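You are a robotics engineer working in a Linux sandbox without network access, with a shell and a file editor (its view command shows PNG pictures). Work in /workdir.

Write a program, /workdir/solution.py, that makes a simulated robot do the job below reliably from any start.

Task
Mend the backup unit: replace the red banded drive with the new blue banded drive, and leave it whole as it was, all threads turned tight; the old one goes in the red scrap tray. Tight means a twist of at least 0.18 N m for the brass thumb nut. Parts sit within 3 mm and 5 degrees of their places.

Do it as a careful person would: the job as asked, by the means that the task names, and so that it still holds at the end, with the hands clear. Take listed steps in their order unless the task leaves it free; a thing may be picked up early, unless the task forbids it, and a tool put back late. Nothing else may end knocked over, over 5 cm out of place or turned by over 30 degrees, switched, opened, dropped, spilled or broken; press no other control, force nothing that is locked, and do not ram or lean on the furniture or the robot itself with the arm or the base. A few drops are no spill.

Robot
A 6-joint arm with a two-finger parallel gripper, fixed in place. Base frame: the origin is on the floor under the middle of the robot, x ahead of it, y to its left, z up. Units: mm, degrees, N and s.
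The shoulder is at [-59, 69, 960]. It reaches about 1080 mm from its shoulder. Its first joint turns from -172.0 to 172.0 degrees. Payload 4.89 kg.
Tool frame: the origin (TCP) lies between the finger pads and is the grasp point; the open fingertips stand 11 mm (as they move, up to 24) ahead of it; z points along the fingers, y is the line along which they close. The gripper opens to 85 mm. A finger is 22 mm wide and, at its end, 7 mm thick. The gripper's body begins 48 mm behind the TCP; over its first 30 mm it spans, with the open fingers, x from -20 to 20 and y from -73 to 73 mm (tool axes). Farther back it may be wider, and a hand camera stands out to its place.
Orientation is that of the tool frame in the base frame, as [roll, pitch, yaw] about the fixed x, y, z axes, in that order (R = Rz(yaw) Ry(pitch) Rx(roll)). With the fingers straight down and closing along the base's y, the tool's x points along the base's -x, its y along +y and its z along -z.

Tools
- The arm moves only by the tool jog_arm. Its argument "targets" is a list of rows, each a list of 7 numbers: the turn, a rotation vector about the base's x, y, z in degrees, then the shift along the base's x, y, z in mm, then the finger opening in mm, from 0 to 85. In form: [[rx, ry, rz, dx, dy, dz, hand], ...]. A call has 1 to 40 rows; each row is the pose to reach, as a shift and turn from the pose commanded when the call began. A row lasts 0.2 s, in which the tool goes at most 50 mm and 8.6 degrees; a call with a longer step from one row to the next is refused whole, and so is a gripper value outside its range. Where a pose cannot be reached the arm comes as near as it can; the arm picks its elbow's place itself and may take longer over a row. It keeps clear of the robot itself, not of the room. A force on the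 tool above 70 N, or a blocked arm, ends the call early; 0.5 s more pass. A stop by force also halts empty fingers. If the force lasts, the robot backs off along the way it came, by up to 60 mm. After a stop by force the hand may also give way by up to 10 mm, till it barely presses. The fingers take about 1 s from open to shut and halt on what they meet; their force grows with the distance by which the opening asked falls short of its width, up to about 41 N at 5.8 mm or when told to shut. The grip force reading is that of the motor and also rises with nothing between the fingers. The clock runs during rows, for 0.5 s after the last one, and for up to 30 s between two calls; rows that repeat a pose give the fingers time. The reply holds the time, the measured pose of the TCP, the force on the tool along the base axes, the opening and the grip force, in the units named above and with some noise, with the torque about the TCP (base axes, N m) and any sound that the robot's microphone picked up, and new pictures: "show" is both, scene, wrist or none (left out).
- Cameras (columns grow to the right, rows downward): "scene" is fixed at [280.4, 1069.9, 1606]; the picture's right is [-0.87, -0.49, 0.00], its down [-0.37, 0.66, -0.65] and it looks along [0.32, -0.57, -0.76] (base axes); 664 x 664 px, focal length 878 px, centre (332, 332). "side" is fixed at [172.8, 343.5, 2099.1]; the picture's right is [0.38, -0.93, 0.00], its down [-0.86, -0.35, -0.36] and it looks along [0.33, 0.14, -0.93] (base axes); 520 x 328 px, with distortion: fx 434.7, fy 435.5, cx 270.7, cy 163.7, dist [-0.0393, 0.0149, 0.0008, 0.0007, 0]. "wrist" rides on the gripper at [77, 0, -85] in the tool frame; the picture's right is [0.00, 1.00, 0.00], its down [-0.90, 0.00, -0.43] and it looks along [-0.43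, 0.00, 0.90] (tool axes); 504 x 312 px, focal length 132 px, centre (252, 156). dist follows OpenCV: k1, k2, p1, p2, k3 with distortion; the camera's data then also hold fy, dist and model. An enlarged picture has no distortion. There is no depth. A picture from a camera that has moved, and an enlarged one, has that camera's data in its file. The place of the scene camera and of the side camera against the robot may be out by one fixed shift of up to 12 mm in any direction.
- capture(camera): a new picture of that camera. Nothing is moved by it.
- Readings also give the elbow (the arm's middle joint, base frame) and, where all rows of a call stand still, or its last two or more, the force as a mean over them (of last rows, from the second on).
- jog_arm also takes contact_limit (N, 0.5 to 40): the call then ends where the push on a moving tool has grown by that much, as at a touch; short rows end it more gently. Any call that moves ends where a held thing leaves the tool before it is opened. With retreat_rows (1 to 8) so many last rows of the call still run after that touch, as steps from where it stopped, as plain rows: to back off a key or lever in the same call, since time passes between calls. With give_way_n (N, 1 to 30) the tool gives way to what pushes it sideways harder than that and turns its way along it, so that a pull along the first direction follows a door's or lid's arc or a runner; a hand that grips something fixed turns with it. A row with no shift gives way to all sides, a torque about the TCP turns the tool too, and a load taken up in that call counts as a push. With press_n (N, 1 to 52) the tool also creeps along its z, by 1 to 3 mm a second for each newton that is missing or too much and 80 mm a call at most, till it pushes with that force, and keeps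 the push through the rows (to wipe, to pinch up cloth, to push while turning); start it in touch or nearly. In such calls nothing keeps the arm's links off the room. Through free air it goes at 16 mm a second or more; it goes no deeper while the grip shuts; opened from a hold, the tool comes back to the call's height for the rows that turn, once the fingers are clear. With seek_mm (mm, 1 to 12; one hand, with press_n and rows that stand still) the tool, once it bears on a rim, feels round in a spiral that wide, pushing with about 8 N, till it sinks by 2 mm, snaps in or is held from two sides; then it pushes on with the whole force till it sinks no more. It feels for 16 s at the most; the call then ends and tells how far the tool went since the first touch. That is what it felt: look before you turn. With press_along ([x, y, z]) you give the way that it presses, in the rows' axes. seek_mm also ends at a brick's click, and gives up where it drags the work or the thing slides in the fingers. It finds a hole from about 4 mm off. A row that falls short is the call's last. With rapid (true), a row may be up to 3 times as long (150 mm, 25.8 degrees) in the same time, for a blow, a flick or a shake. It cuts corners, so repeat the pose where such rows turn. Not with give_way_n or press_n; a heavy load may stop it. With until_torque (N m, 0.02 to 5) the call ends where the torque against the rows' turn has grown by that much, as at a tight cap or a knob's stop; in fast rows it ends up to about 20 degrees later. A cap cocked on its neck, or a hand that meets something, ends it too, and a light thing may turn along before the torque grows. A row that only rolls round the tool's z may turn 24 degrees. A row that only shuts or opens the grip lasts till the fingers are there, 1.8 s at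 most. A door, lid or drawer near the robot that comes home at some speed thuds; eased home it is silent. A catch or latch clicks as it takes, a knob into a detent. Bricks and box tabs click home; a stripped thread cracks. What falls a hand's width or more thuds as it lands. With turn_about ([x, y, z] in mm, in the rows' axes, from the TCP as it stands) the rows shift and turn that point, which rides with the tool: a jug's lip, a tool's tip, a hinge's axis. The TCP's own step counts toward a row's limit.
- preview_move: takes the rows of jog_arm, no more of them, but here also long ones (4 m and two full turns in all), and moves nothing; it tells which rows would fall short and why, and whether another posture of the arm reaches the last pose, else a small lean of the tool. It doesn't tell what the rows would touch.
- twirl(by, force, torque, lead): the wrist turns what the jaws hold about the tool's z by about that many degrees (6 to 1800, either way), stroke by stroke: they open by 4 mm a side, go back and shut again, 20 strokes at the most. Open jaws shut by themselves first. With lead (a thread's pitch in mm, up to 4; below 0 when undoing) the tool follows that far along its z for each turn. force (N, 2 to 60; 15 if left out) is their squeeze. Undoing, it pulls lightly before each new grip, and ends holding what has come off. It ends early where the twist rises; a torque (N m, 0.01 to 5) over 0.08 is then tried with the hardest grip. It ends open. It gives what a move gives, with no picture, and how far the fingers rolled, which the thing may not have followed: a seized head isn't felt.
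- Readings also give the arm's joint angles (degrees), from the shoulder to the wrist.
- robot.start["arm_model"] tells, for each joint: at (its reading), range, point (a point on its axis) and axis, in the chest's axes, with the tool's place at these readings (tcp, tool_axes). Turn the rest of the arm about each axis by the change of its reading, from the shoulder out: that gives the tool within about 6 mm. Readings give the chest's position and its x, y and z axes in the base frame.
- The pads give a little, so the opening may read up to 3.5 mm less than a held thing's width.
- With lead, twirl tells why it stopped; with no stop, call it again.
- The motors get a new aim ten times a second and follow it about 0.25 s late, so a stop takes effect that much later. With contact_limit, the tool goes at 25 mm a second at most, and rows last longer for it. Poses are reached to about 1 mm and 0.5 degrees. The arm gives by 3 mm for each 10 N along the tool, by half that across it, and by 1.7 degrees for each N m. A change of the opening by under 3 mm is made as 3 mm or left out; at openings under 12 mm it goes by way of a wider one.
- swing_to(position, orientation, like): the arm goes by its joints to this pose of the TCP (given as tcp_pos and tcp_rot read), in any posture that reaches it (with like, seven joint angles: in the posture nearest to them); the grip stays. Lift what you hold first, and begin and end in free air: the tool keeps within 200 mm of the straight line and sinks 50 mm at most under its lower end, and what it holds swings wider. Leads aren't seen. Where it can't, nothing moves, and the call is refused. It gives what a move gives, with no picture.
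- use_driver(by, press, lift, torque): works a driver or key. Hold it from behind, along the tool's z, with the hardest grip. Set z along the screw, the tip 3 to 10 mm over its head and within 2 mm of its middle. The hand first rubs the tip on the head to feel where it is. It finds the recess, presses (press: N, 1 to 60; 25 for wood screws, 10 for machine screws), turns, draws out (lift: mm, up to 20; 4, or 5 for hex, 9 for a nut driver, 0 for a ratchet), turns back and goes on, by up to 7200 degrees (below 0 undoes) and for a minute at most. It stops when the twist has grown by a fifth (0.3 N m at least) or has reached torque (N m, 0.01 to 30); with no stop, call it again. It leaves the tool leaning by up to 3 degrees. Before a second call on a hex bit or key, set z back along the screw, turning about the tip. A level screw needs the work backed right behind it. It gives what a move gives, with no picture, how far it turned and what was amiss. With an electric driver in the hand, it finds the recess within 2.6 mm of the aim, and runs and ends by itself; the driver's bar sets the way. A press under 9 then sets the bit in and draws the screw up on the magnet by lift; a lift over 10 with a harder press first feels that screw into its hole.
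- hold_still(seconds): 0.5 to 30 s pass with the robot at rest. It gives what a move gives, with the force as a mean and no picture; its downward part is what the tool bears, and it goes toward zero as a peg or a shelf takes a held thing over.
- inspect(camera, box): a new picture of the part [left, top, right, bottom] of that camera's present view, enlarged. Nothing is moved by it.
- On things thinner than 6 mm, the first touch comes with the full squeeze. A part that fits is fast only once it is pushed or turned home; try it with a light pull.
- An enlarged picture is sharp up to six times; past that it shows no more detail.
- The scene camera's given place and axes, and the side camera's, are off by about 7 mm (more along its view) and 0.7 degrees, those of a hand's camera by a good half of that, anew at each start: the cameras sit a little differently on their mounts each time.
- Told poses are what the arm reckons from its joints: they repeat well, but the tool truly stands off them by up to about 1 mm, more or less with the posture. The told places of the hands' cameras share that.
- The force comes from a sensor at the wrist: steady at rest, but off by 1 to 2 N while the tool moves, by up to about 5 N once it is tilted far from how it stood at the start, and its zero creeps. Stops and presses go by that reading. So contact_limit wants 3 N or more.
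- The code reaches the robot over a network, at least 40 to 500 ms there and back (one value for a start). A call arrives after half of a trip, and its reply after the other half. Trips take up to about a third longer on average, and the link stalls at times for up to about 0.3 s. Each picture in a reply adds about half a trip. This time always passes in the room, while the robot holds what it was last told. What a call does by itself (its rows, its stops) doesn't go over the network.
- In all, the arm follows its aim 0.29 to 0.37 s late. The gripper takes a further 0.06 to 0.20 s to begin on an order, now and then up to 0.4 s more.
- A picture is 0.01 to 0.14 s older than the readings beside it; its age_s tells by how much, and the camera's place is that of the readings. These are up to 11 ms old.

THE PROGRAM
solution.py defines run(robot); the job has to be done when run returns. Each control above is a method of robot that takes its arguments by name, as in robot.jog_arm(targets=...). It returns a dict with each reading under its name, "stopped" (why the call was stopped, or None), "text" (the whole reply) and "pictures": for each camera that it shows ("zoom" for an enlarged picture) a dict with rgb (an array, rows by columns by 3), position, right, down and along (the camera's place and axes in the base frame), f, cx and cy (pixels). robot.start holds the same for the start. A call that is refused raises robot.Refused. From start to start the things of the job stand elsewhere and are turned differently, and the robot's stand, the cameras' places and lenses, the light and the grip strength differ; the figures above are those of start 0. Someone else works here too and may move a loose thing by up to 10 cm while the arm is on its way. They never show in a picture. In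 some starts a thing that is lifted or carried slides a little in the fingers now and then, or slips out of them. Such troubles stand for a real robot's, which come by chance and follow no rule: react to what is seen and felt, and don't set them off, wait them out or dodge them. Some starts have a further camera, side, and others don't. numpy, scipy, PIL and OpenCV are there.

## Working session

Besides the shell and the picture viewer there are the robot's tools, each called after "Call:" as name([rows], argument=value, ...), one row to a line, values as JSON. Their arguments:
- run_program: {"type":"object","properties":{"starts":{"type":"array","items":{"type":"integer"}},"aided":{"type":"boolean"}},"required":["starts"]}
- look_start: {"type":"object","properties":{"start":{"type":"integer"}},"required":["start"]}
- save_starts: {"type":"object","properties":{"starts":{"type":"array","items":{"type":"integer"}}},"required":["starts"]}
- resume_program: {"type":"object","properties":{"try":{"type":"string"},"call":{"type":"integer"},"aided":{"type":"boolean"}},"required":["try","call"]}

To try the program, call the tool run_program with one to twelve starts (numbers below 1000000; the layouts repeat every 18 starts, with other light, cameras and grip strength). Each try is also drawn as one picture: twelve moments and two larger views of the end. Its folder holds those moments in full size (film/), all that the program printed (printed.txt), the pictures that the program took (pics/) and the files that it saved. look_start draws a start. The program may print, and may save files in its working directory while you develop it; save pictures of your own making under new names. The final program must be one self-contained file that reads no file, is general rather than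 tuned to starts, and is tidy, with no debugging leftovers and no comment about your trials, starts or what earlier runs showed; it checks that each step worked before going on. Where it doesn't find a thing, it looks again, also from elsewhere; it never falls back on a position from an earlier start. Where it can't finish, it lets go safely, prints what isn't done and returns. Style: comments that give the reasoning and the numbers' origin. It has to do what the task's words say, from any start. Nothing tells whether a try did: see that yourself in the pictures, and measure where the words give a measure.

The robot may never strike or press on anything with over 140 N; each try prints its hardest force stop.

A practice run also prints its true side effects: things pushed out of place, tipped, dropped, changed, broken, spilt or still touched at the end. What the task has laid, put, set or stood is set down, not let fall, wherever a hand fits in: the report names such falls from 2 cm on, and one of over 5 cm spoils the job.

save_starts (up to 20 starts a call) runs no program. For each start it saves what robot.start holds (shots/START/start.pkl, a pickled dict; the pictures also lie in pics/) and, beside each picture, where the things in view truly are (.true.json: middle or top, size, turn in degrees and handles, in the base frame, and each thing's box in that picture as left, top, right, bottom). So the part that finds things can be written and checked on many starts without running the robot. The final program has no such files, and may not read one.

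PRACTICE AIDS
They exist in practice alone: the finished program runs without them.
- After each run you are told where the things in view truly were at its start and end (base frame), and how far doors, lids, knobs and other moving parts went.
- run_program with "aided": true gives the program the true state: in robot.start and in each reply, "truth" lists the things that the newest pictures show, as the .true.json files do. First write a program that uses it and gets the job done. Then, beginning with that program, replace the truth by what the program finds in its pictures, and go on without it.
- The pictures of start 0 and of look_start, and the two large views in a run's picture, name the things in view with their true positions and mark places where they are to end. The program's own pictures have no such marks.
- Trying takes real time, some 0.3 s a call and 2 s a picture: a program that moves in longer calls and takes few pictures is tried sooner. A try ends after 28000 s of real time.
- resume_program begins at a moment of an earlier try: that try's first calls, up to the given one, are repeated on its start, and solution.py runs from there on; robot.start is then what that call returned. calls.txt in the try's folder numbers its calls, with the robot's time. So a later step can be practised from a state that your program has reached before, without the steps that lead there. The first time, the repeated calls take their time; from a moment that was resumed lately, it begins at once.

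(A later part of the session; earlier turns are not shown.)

View /workdir/start0/pics/000_scene.png

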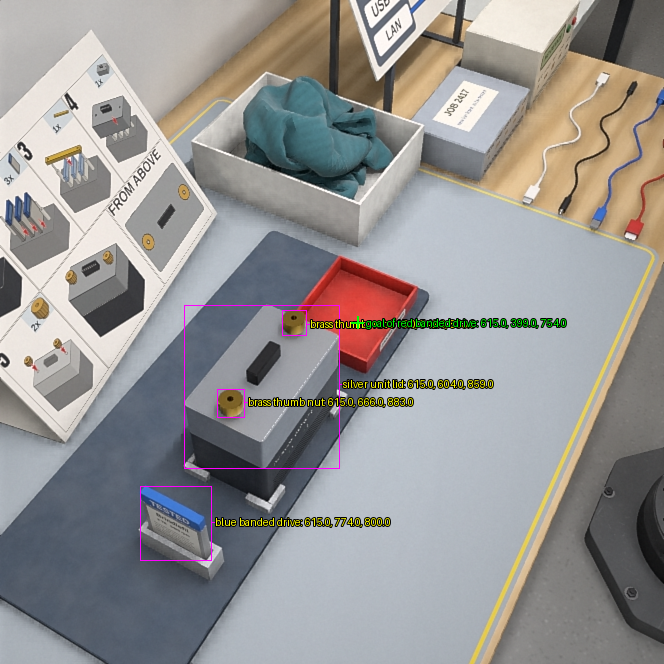

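```bash
cd /workdir && grep -n "^>" runs/011_start11/log.txt | awk -F: '{printf "%s:%s; ", $1, $2}' | head -c 3000; echo; awk '/> scrap_old_drive/,/> refit/' runs/011_start11/log.txt | cut -c1-190 | head -120
```

```text
2:> survey  []; 9:> calibrate  []; 14:> calibrate  []; 19:> calibrate  []; 24:> calibrate  []; 29:> calibrate  []; 34:> calibrate  []; 37:> remove_nut thumb nut [62.0]; 38:> unscrew thumb nut [62.0]; 65:> lift thumb nut []; 68:> in_hand thumb nut []; 71:> park  []; 72:> bring  [75, 12]; 75:> in_hand thumb nut []; 79:> touch_down  []; 82:> release  []; 85:> remove_nut thumb nut [-62.0]; 86:> unscrew thumb nut [-62.0]; 114:> lift thumb nut []; 117:> in_hand thumb nut []; 120:> park  []; 121:> bring  [75, 12]; 124:> in_hand thumb nut []; 128:> touch_down  []; 131:> release  []; 134:> remove lid []; 135:> take lid []; 138:> confirm lid [(3, 3, 1, 0, 0, 3)]; 142:> confirm lid [(3, 3, 1, 0, 0, 3)]; 151:> lift lid []; 154:> in_hand lid []; 158:> park  []; 159:> bring  [75, 12]; 162:> in_hand lid []; 166:> touch_down  []; 169:> release  []; 172:> remove clamp bar []; 173:> take clamp bar []; 177:> confirm clamp bar [(3, 3, 1, 0, 0, 3)]; 181:> confirm clamp bar [(3, 3, 1, 0, 0, 3)]; 192:> lift clamp bar []; 195:> in_hand clamp bar []; 198:> park  []; 199:> bring  [75, 12]; 202:> in_hand clamp bar []; 206:> touch_down  []; 209:> release  []; 212:> find_old_drive  []; 215:> scrap_old_drive  []; 216:> find_tray  []; 219:> take red banded drive []; 222:> confirm red banded drive [(3, 3, 1, 0, 0, 3)]; 226:> confirm red banded drive [(3, 3, 1, 0, 0, 3)]; 235:> lift red banded drive []; 238:> in_hand red banded drive []; 243:> in_hand red banded drive []; 251:> fit_new_drive  []; 252:> examine blue banded drive []; 258:> take blue banded drive [(0, 10, 20, 25, 30, 35,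 40)]; 261:> confirm blue banded drive [(3, 3, 1, 0, 0, 3)]; 266:> confirm blue banded drive [(3, 3, 1, 0, 0, 3)]; 275:> lift blue banded drive []; 278:> in_hand blue banded drive []; 281:> seat  [65.0]; 282:> bring  [73.0, 73.0]; 285:> in_hand blue banded drive []; 288:> in_hand blue banded drive []; 294:> touch_down  []; 297:> in_hand blue banded drive []; 303:> touch_down  []; 314:> release  []; 317:> refit clamp bar [-23.0]; 318:> take clamp bar []; 322:> confirm clamp bar [(3, 3, 1, 0, 0, 3)]; 326:> confirm clamp bar [(3, 3, 1, 0, 0, 3)]; 337:> lift clamp bar []; 340:> in_hand clamp bar []; 343:> seat  [25.0]; 344:> bring  [33.0, 33.0]; 347:> in_hand clamp bar []; 350:> in_hand clamp bar []; 354:> touch_down  []; 357:> in_hand clamp bar []; 362:> touch_down  []; 365:> in_hand clamp bar []; 371:> in_hand clamp bar []; 376:> touch_down  []; 379:> in_hand clamp bar []; 384:> touch_down  []; 387:> release  []; 390:> confirm clamp bar [(1, 1, 4, 2, 2, 1)]; 394:> free_hand  []; 397:> refit clamp bar [-23.0]; 398:> take clamp bar []; 401:> confirm clamp bar [(3, 3, 1, 0, 0, 3)]; 405:> confirm clamp bar [(3, 3, 1, 0, 0, 3)]; 415:> lift clamp bar []; 418:> in_hand clamp bar []; 421:> seat  [25.0]; 422:> bring  [33.0, 33.0]; 425:> in_hand clamp bar []; 428:> in_hand clamp bar []; 432:> touch_down  []; 435:> in_hand clamp bar []; 440:> touch_down  []; 443:> release  []; 446:> confirm clamp bar [(1, 1, 4, 
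> scrap_old_drive  []
> find_tray  []
  #171 t327.6 [ 630.4  348.1 1004.3] [179.8, -0.2, 179.8] F [0.2 0.1 0.6] Mz 0.00 w 37.6 gf 0.0  
    fit26 share 0.64 moved [-0.3 -1.3  0. ] rv[ 0.   0.  -0.7] -> [567.6 349.5 776.7] yaw 89.3 tilt 0.0  (0.1s)
> take red banded drive []
  #174 t332.3 [565.8 552.9 932.1] [180.0, 0.0, -89.8] F [ 0.1 -0.4  0.7] Mz 0.00 w 85.1 gf 0.0  
  #175 t333.7 [565.6 553.9 889.2] [180.0, 0.0, -89.8] F [ 0.  -0.7  0.4] Mz 0.01 w 85.1 gf 0.0  
> confirm red banded drive [(3, 3, 1, 0, 0, 3)]
    fit27 share 0.52 moved [ 0.2  0.2 -1.3] rv[ 0.   0.  -0.1] -> [565.1 554.  859.4] yaw 89.9 tilt 0.0  (0.1s)
   < confirm [565.1 554.  859.4] yaw 89.9 tilt 0.0 TRUE [565.0, 554.0, 810.0] y-90.0 t0 | [565.0, 349.0, 763.0] y-90.0 t0
  #178 t336.7 [565.  554.3 872.6] [180.0, 0.0, -89.8] F [ 0.1 -0.8  0.9] Mz 0.00 w 85.1 gf 0.1  
> confirm red banded drive [(3, 3, 1, 0, 0, 3)]
    fit28 share 0.58 moved [ 0.4  0.1 -0.3] rv[ 0.  0. -0.] -> [565.1 554.3 859.1] yaw 89.9 tilt 0.0  (0.1s)
   < confirm [565.1 554.3 859.1] yaw 89.9 tilt 0.0 TRUE [565.0, 554.0, 810.0] y-90.0 t0 | [565.0, 349.0, 763.0] y-90.0 t0
  #181 t339.3 [565.3 554.5 869.7] [180.0, 0.0, -90.3] F [ 0.1 -0.7  1.3] Mz -0.01 w 85.1 gf 0.1  
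  #182 t341.1 [564.7 554.1 847.3] [180.0, 0.0, -90.3] F [-0.1  0.1  1.1] Mz 0.00 w 85.1 gf 0.0  
  #183 t342.2 [565.6 554.6 847.2] [180.0, 0.0, -90.3] F [-0.4 -0.4  1.2] Mz 0.00 w 85.1 gf 0.1  
  #184 t343.4 [564.6 553.9 847.2] [-180.0, 0.0, -89.8] F [ 0.  -0.1  1.4] Mz 0.00 w 85.1 gf 0.0  
  #185 t344.5 [565.6 554.6 847.2] [-180.0, 0.0, -90.3] F [ 0.1 -0.7  1.9] Mz 0.01 w 85.1 gf 0.0  
  #186 t346.5 [565.3 554.6 847.4] [179.9, 0.0, -90.3] F [-0.2 -0.5  1.7] Mz 0.01 w 70.0 gf 40.9  
> lift red banded drive []
  #187 t350.3 [565.2 554.6 917.6] [179.9, 0.0, -90.3] F [ 0.   0.9 -0.4] Mz -0.02 w 70.0 gf 41.5  pop
  #188 t351.9 [565.  554.3 997.1] [179.9, 0.0, -90.3] F [-0.3  0.2 -0.6] Mz -0.02 w 70.0 gf 41.5  
> in_hand red banded drive []
    fit29 share 0.73 moved [ 0.2  0.2 -0.4] rv[-0.2  0.2  0.2] -> [ 564.9  554.2 1008.6] yaw 89.9 tilt 0.2  (0.2s)
   < in_hand True held [  0.2   0.3 -11.6] rv[  -0.3 -179.8   -0.3] TRUE [565.0, 554.0, 960.0] y-90.0 t0 | [565.0, 349.0, 763.0] y-90.0 t0
  #191 t359.1 [567.3 340.3 997. ] [179.9, -44.8, 89.7] F [ 0.2 -1.2  0.2] Mz 0.07 w 70.0 gf 41.3  
  #192 t361.1 [567.7 340.1 865.4] [-179.8, -45.1, 89.0] F [-0.1 -1.4  0.4] Mz 0.05 w 70.0 gf 41.1  
> in_hand red banded drive []
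    fit30 share 0.74 moved [ 0.5  0.1 -0.1] rv[ 0.   1.3 -0.2] -> [567.9 331.8 873.3] yaw -91.0 tilt 46.6  (0.2s)
   < in_hand True held [ -0.4   0.3 -11.5] rv[  -0.  -178.5   -0.3] TRUE [568.0, 367.0, 840.0] y89.0 t45 | [565.0, 349.0, 763.0] y-90.0 t0
  #195 t363.7 [567.6 338.9 864.2] [-179.8, -45.1, 89.0] F [ 0.3 -1.5 -0.2] Mz 0.08 w 70.0 gf 40.5  
  #196 t366.8 [567.5 338.5 818.4] [179.9, -44.6, 89.8] F [ 0.5 -1.5  0.3] Mz 0.09 w 70.0 gf 41.0 stopped in row 11: the force on the tool changed by as much  
  #197 t371.2 [567.8 314.7 779. ] [-180.0, -45.8, 89.7] F [ 0.3 -2.2  7. ] Mz 0.17 w 70.0 gf 41.2  
  #198 t372.9 [567.7 314.5 778.6] [-179.9, -46.0, 89.6] F [ 0.4 -1.4  2. ] Mz 0.08 w 80.1 gf 0.0  
  #199 t374.5 [567.1 285.6 856.8] [179.8, -44.9, 89.7] F [-0.1 -2.1  0.9] Mz 0.03 w 80.1 gf 0.1  
> fit_new_drive  []
> examine blue banded drive []
  #200 t375.8 [567.  285.7 933. ] [179.8, -44.9, 89.8] F [-0.1 -1.3  1.5] Mz 0.03 w 80.1 gf 0.1  
  #201 t379.4 [589.9 713.7 933.5] [179.8, 0.1, 179.9] F [-0.1 -0.4  0.5] Mz 0.00 w 80.1 gf 0.0  
  #204 t382.0 [630.5 679.  934. ] [-179.7, -0.1, -179.6] F [-0.4 -0.3  0.6] Mz 0.00 w 80.1 gf 0.0  
    ident31 share 0.78 moved [ 0.  -0.4  2.7] rv[ 0.3 -0.1  0.1] -> [565.8 723.8 848.5] yaw 90.1 tilt 0.3  (1.0s)
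   < examine True TRUE [565.0, 724.0, 800.0] y-90.0 t0
> take blue banded drive [(0, 10, 20, 25, 30, 35, 40)]
  #207 t387.7 [565.5 723.9 932.6] [179.8, -0.1, -90.4] F [-0.5 -0.8  0.4] Mz 0.00 w 85.1 gf 0.1  
  #208 t389.0 [566.2 724.  876.8] [179.4, 0.2, -89.5] F [ 0.2 -0.6  1.3] Mz 0.01 w 85.1 gf 0.0  
> confirm blue banded drive [(3, 3, 1, 0, 0, 3)]
  (rest drift [-0.5 -0.4  0.3] )
    fit32 share 0.51 moved [0.4 0.5 0.4] rv[0. 0. 0.] -> [565.3 724.1 848.9] yaw 90.2 tilt 0.3  (0.1s)
   < confirm [565.3 724.1 848.9] yaw 90.2 tilt 0.3 TRUE [565.0, 724.0, 800.0] y-90.0 t0
  #211 t391.8 [565.1 724.6 862. ] [-179.9, 0.1, -89.9] F [ 0.2 -1.4  1.4] Mz 0.00 w 85.1 gf 0.0  
> confirm blue banded drive [(3, 3, 1, 0, 0, 3)]
    fit33 share 0.50 moved [ 0.2 -0.  -0.3] rv[-0. -0.  0.] -> [565.3 724.3 848.6] yaw 90.2 tilt 0.3  (0.1s)
   < confirm [565.3 724.3 848.6] yaw 90.2 tilt 0.3 TRUE [565.0, 724.0, 800.0] y-90.0 t0
  #214 t394.4 [565.4 724.5 858.8] [179.9, 0.1, -89.9] F [ 0.3 -0.2  1.3] Mz 0.01 w 85.1 gf 0.0  
  #215 t396.1 [565.3 724.4 837.1] [179.9, 0.1, -89.9] F [-0.5 -0.8  1.2] Mz 0.00 w 85.1 gf 0.1  
  #216 t397.3 [565.9 723.6 837.5] [179.2, 0.2, -89.9] F [ 0.1 -0.6  1.1] Mz -0.01 w 85.1 gf 0.2  
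  #217 t398.4 [565.2 724.7 836.3] [179.9, 0.1, -89.9] F [ 0.2 -1.   1. ] Mz 0.00 w 85.1 gf 0.0  
  #218 t399.6 [564.9 724.6 837.5] [179.9, 0.1, -89.9] F [ 0.7 -1.1  1.4] Mz 0.00 w 85.1 gf 0.0  
  #219 t401.6 [565.  724.6 837.7] [179.9, 0.1, -89.9] F [ 0.4 -0.7  1.6] Mz -0.01 w 70.0 gf 41.0  
> lift blue banded drive []
  #220 t404.1 [564.5 724.1 873.8] [179.9, 0.1, -89.9] F [ 0.9 -0.7 -0.7] Mz -0.01 w 70.0 gf 40.8  
  #221 t406.1 [558.3 714.5 997.3] [179.8, 0.1, -89.9] F [ 0.7 -1.1 -0.7] Mz -0.01 w 70.0 gf 41.1  
> in_hand blue banded drive []
    fit34 share 0.66 moved [-0.1  0.2  0.4] rv[-0.2 -0.6  0.1] -> [ 558.2  714.1 1008.8] yaw 90.2 tilt 0.7  (0.2s)
   < in_hand True held [  0.5   0.1 -11.5] rv[  0.2 179.4   0.1] TRUE [558.0, 714.0, 959.0] y-90.0 t0
> seat  [65.0]
> bring  [73.0, 73.0]
  #224 t409.8 [564.8 554.  997.3] [179.6, -0.6, -89.8] F [ 0.1 -0.1 -0.7] Mz 0.00 w 70.0 gf 40.9  
  #225 t411.4 [566.  554.1 921.9] [-179.7, -0.7, -90.3] F [ 0.3 -0.8 -0.4] Mz 0.00 w 70.0 gf 41.5  
> in_hand blue banded drive []
    fit35 share 0.64 moved [-0.1  0.   0.3] rv[-0.  -0.1 -0. ] -> [565.8 553.6 933.7] yaw 89.8 tilt 0.4  (0.2s)
   < in_hand True held [  0.6   0.2 -11.6] rv[  0.1 179.2   0.1] TRUE [566.0, 553.0, 884.0] y-90.0 t1 | [565.0, 522.0, 810.0] y-90.0 t0
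> in_hand blue banded drive []
    fit36 share 0.66 moved [ 0.1  0.  -0. ] rv[-0.   0.1 -0. ] -> [565.7 553.7 933.7] yaw 89.8 tilt 0.4  (0.2s)
   < in_hand True held [  0.6   0.2 -11.5] rv[  0.1 179.3   0.2] TRUE [566.0, 553.0, 884.0] y-90.0 t1 | [565.0, 522.0, 810.0] y-90.0 t0
  #230 t415.4 [565.9 554.  917.4] [179.6, -0.6, -90.3] F [ 0.1 -0.6 -0.5] Mz 0.00 w 70.0 gf 41.4  
  #231 t416.6 [565.2 555.  917.2] [179.9, -1.0, -89.8] F [ 0.  -0.4  0.3] Mz 0.00 w 70.0 gf 41.1  
  #232 t417.8 [565.3 553.5 917.6] [180.0, -0.4, -90.3] F [ 0.2 -1.3 -0.7] Mz 0.00 w 70.0 gf 40.8  
> touch_down  []
  #233 t419.7 [565.4 554.2 907.5] [180.0, -0.1, -90.1] F [ 0.4 -1.2  0.5] Mz 0.03 w 70.0 gf 40.7 stopped in row 6: the force on the tool changed by as much a 
  #234 t421.0 [565.1 554.5 906.3] [-179.9, -0.3, -90.0] F [-0.4  0.  -0.2] Mz 0.02 w 70.0 gf 41.3 stopped in row 3: the force on the tool changed by as much a 
> in_hand blue banded drive []
  (rest drift [ 0.4 -0.1  0.4] )
    fit37 share 0.70 moved [-0.  -0.4  0.3] rv[-0.   0.1 -0.2] -> [565.3 554.  918.1] yaw 89.9 tilt 0.4  (0.2s)
   < in_hand True held [  0.4   0.2 -11.4] rv[ -0.1 179.5   0.3] TRUE [565.0, 554.0, 869.0] y-90.0 t0 | [565.0, 522.0, 810.0] y-90.0 t0
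   < touch_down 57.40398833194183
  #237 t447.3 [564.3 554.3 848.7] [-179.7, -3.1, -87.3] F [-0.   0.3  2.5] Mz -0.07 w 70.0 gf 40.9  
> touch_down  []
  #238 t448.4 [564.4 554.7 848.7] [-179.8, -2.1, -88.0] F [ 2.7 -3.   1.9] Mz 0.03 w 70.0 gf 41.0 stopped in row 2: the force on the tool changed by as much a 
   < touch_down -0.5897593195521722
  #239 t449.8 [564.3 554.5 848.7] [-179.8, -2.0, -88.1] F [ 5.8 -5.7  3.3] Mz 0.26 w 70.0 gf 40.9  
  #240 t451.2 [564.3 554.6 848.7] [-179.8, -2.0, -88.1] F [ 5.3 -6.   7.1] Mz 0.25 w 70.0 gf 41.6  
  #241 t452.6 [564.3 554.6 848.6] [-179.8, -2.0, -88.1] F [ 4.9 -6.4  9.1] Mz 0.25 w 70.0 gf 41.0  
  #242 t453.9 [564.3 554.6 848.5] [-179.8, -2.0, -88.1] F [ 4.3 -6.9 12.7] Mz 0.25 w 70.0 gf 41.3  
  #243 t455.3 [564.2 554.7 848.5] [-179.8, -2.0, -88.1] F [ 3.8 -7.3 15. ] Mz 0.27 w 70.0 gf 41.8  
  #244 t456.6 [564.2 554.7 848.4] [-179.8, -2.0, -88.1] F [ 3.4 -7.6 16.9] Mz 0.27 w 70.0 gf 41.5  
  #245 t458.0 [564.5 554.3 847.3] [-180.0, -1.8, -88.2] F [ 4.3 -8.7 18.9] Mz 0.23 w 70.0 gf 41.3  snap
  #246 t458.9 [564.5 554.3 847.4] [-180.0, -1.8, -88.2] F [ 5.9 -7.   9.4] Mz 0.21 w 70.0 gf 41.0  
> release  []
  #247 t461.3 [564.6 554.1 847.4] [-180.0, -1.8, -88.2] F [ 0.3 -0.7  0.6] Mz 0.00 w 85.1 gf 0.0  
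  #248 t462.5 [561.7 556.4 883.2] [179.7, -1.4, -88.2] F [-0.1 -1.   0.6] Mz -0.01 w 85.1 gf 0.1  
> refit clamp bar [-23.0]
```

```bash
cd /workdir && cat dev/ex3.py dev/ex4.py dev/reach.py; nproc; free -g | head -2
```

```text
def fine(a,p,R):
    for i in range(3):
        a.go(p,R,step=10)
        if np.linalg.norm(a.p-p)<0.5: break
    sb(a.o,'fine %d'%i)
def run(robot):
    a = Arm(robot); c=np.array([565,554,0.]); a.g=0
    a.rel([0,0,6]); a.grip(85); a.rel([0,-10,80]); R=hand(90); a.go(c+[0,0,930],R); a.zoom(c+[0,0,860],3)
    a.go(c+[-265,0,930],g=36); a.go(c+[-265,0,790]); a.zoom(c+[-265,0,750],2.5); fine(a,c+[-265,0,765],R); a.grip(0); sb(a.o,'bar')
    a.rel([0,0,150],step=15); a.go(c+[0,0,915],R,step=30); fine(a,c+[0,0,912],R); tr(a.zoom(c+[0,62,890]),'bar'); a.zoom(c+[0,-62,890])
    a.rel([0,0,-32],step=2,contact_limit=4); sb(a.o,'bar on'); a.grip(40); a.rel([0,0,40]); tr(a.zoom(c+[0,0,870],2.5),'bar')
    a.go(c+[-169,0,930]); a.go(c+[-169,0,850]); a.zoom(c+[-169,0,790],2.5); fine(a,c+[-169,0,813],R); a.grip(0); sb(a.o,'lid')
    a.rel([0,0,155],step=15); a.go(c+[0,0,968],R,step=30); tr(a.zoom(c+[0,62,940]),'lid'); a.zoom(c+[0,-62,940])
    a.rel([0,0,-45],step=5,contact_limit=5); sb(a.o); fine(a,c+[0,0,918],R);  tr(a.zoom(c+[0,62,890]),'lid')
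    a.rel([0,0,-25],step=2,contact_limit=5); sb(a.o,'lid on'); a.grip(40); a.rel([0,0,40]); tr(a.zoom(c+[0,0,870],2.5),'lid')
    for n,s,off in (([434,685,0],62,0.),([435,424,0],-62,1.2)):
        n=np.array(n,float); R=hand(180)
        a.go(n+[0,0,930]); a.face(180); a.go(n+[0,0,800],R); fine(a,n+[0,0,766],R); a.grip(0); sb(a.o,'nut')
        a.rel([0,0,155],step=15); a.go(c+[0,s,920],R,step=30); a.roll_to(-165); R=hand(a.j[0]+180-a.j[6]); fine(a,c+[off,s,915],R); tr(a.zoom(c+[0,s,900]),'nut')
        a.rel([0,0,-15],step=1.5,contact_limit=3); sb(a.o,'on stud')
        a.rel([0,0,-1.5],hold=2); sb(a.o,'press'); tr(robot.capture(camera='wrist'),'nut')
        for i in range(10):
            rows=[[0,0,-330*k/15,0,0,-330/360*k/15,20 if i else 0] for k in range(1,16)]
            if i: rows=[[0,0,0,0,0,0,20]]+rows
            a.jog(rows,until_torque=0.12); sb(a.o,'run down'); 
            if i<2: tr(robot.capture(camera='wrist'),'nut')
            if a.o['stopped']: break
            a.jog([[0,0,0,0,0,0,36]]+[[0,0,330*k/15,0,0,0,36] for k in range(1,16)])
        a.grip(36); a.roll_to(0); a.grip(0); sb(a.o,'regrip')
        for k in range(8):
            a.rel(rv=[0,0,-3],hold=2); sb(a.o,'tighten')
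            if abs(a.M[2])>0.45: break
        a.grip(40); a.rel([0,0,40]); tr(robot.capture(camera='wrist'),'nut')
def run(robot):
    a = Arm(robot); D=[]
    T = {t['name']:t for t in robot.start['truth']}
    c = np.array(T['silver unit lid']['centre']); c[2]=0
    def keep(tag,o):
        D.append((tag,list(o['pictures'].values())[0],a.p.copy(),a.R.copy()))
    a.go(c+[-60,-40,1060], hand(180))
    keep('wide',robot.capture(camera='wrist')); keep('z2',a.zoom(c+[0,0,850],2))
    for az,lean in ((180,0),(90,0),(90,30),(180,-20),(270,-20),(270,0),(0,0)):
        if lean==0 or az!=90: a.go(R=hand(a.j[0]+180-a.j[6])); a.face(az)
        a.go(c+[0,0,945],hand(az,lean)); sb(a.o)
        for s in (-1,1): keep('nut %d %d %d'%(az,lean,s),a.zoom(c+[0,62*s,890]))
        if lean==0 and az in (90,180): keep('lid %d'%az,a.zoom(c+[0,0,880],2.5))
    a.face(90); a.go(c+[0,150,900],hand(90,35)); keep('blue',a.zoom(c+[0,170,830],4))
    a.go(c+[0,100,960],hand(90,35)); a.go(c+[0,-240,930],hand(90)); keep('tray',a.zoom(c+[0,-205,760],3))
    a.go(c+[-170,-200,1000]); a.face(180); keep('mat',robot.capture(camera='wrist')); keep('mat2',a.zoom(c+[-170,-150,740],2))
    pickle.dump((c,D),open('cal.pkl','wb'))
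import pickle, json, numpy as np
for i in range(18):
    s=pickle.load(open(f'shots/{i}/start.pkl','rb')); m=s['arm_model']
    P=np.array(m['point']); A=np.array(m['axis']); o=P[0]; v=A[1]; u=np.cross(v,[0,0,1])
    q=lambda p:np.array([(p-o)@u,(p-o)@v,p[2]-o[2]])
    L1=np.linalg.norm((q(P[3])-q(P[1]))[[0,2]]); L2=np.linalg.norm((q(P[4])-q(P[3]))[[0,2]])
    t=json.load(open(f'shots/{i}/pics/000_scene.true.json'))['things']
    c=np.array([x for x in t if x['name']=='silver unit lid'][0]['centre'])
    r=lambda dy:round(np.hypot(c[0]-o[0],c[1]+dy-o[1]))
    print(i,o,round(L1),round(L2),np.round(q(np.array(m['tcp']))-q(P[4])),round(q(np.array(m['tcp']))[1]),c[:2],'r near nut/mid/far nut/blue',r(-62),r(0),r(62),r(170), s['joint angles'])
for z in (780,830,860,899,915,930,960,1000):
    print(z, np.hypot(np.sqrt(817**2-(z+242-960)**2)+100,134))
2
               total        used        free      shared  buff/cache   available
Mem:               3           0           3           0           0           3
```

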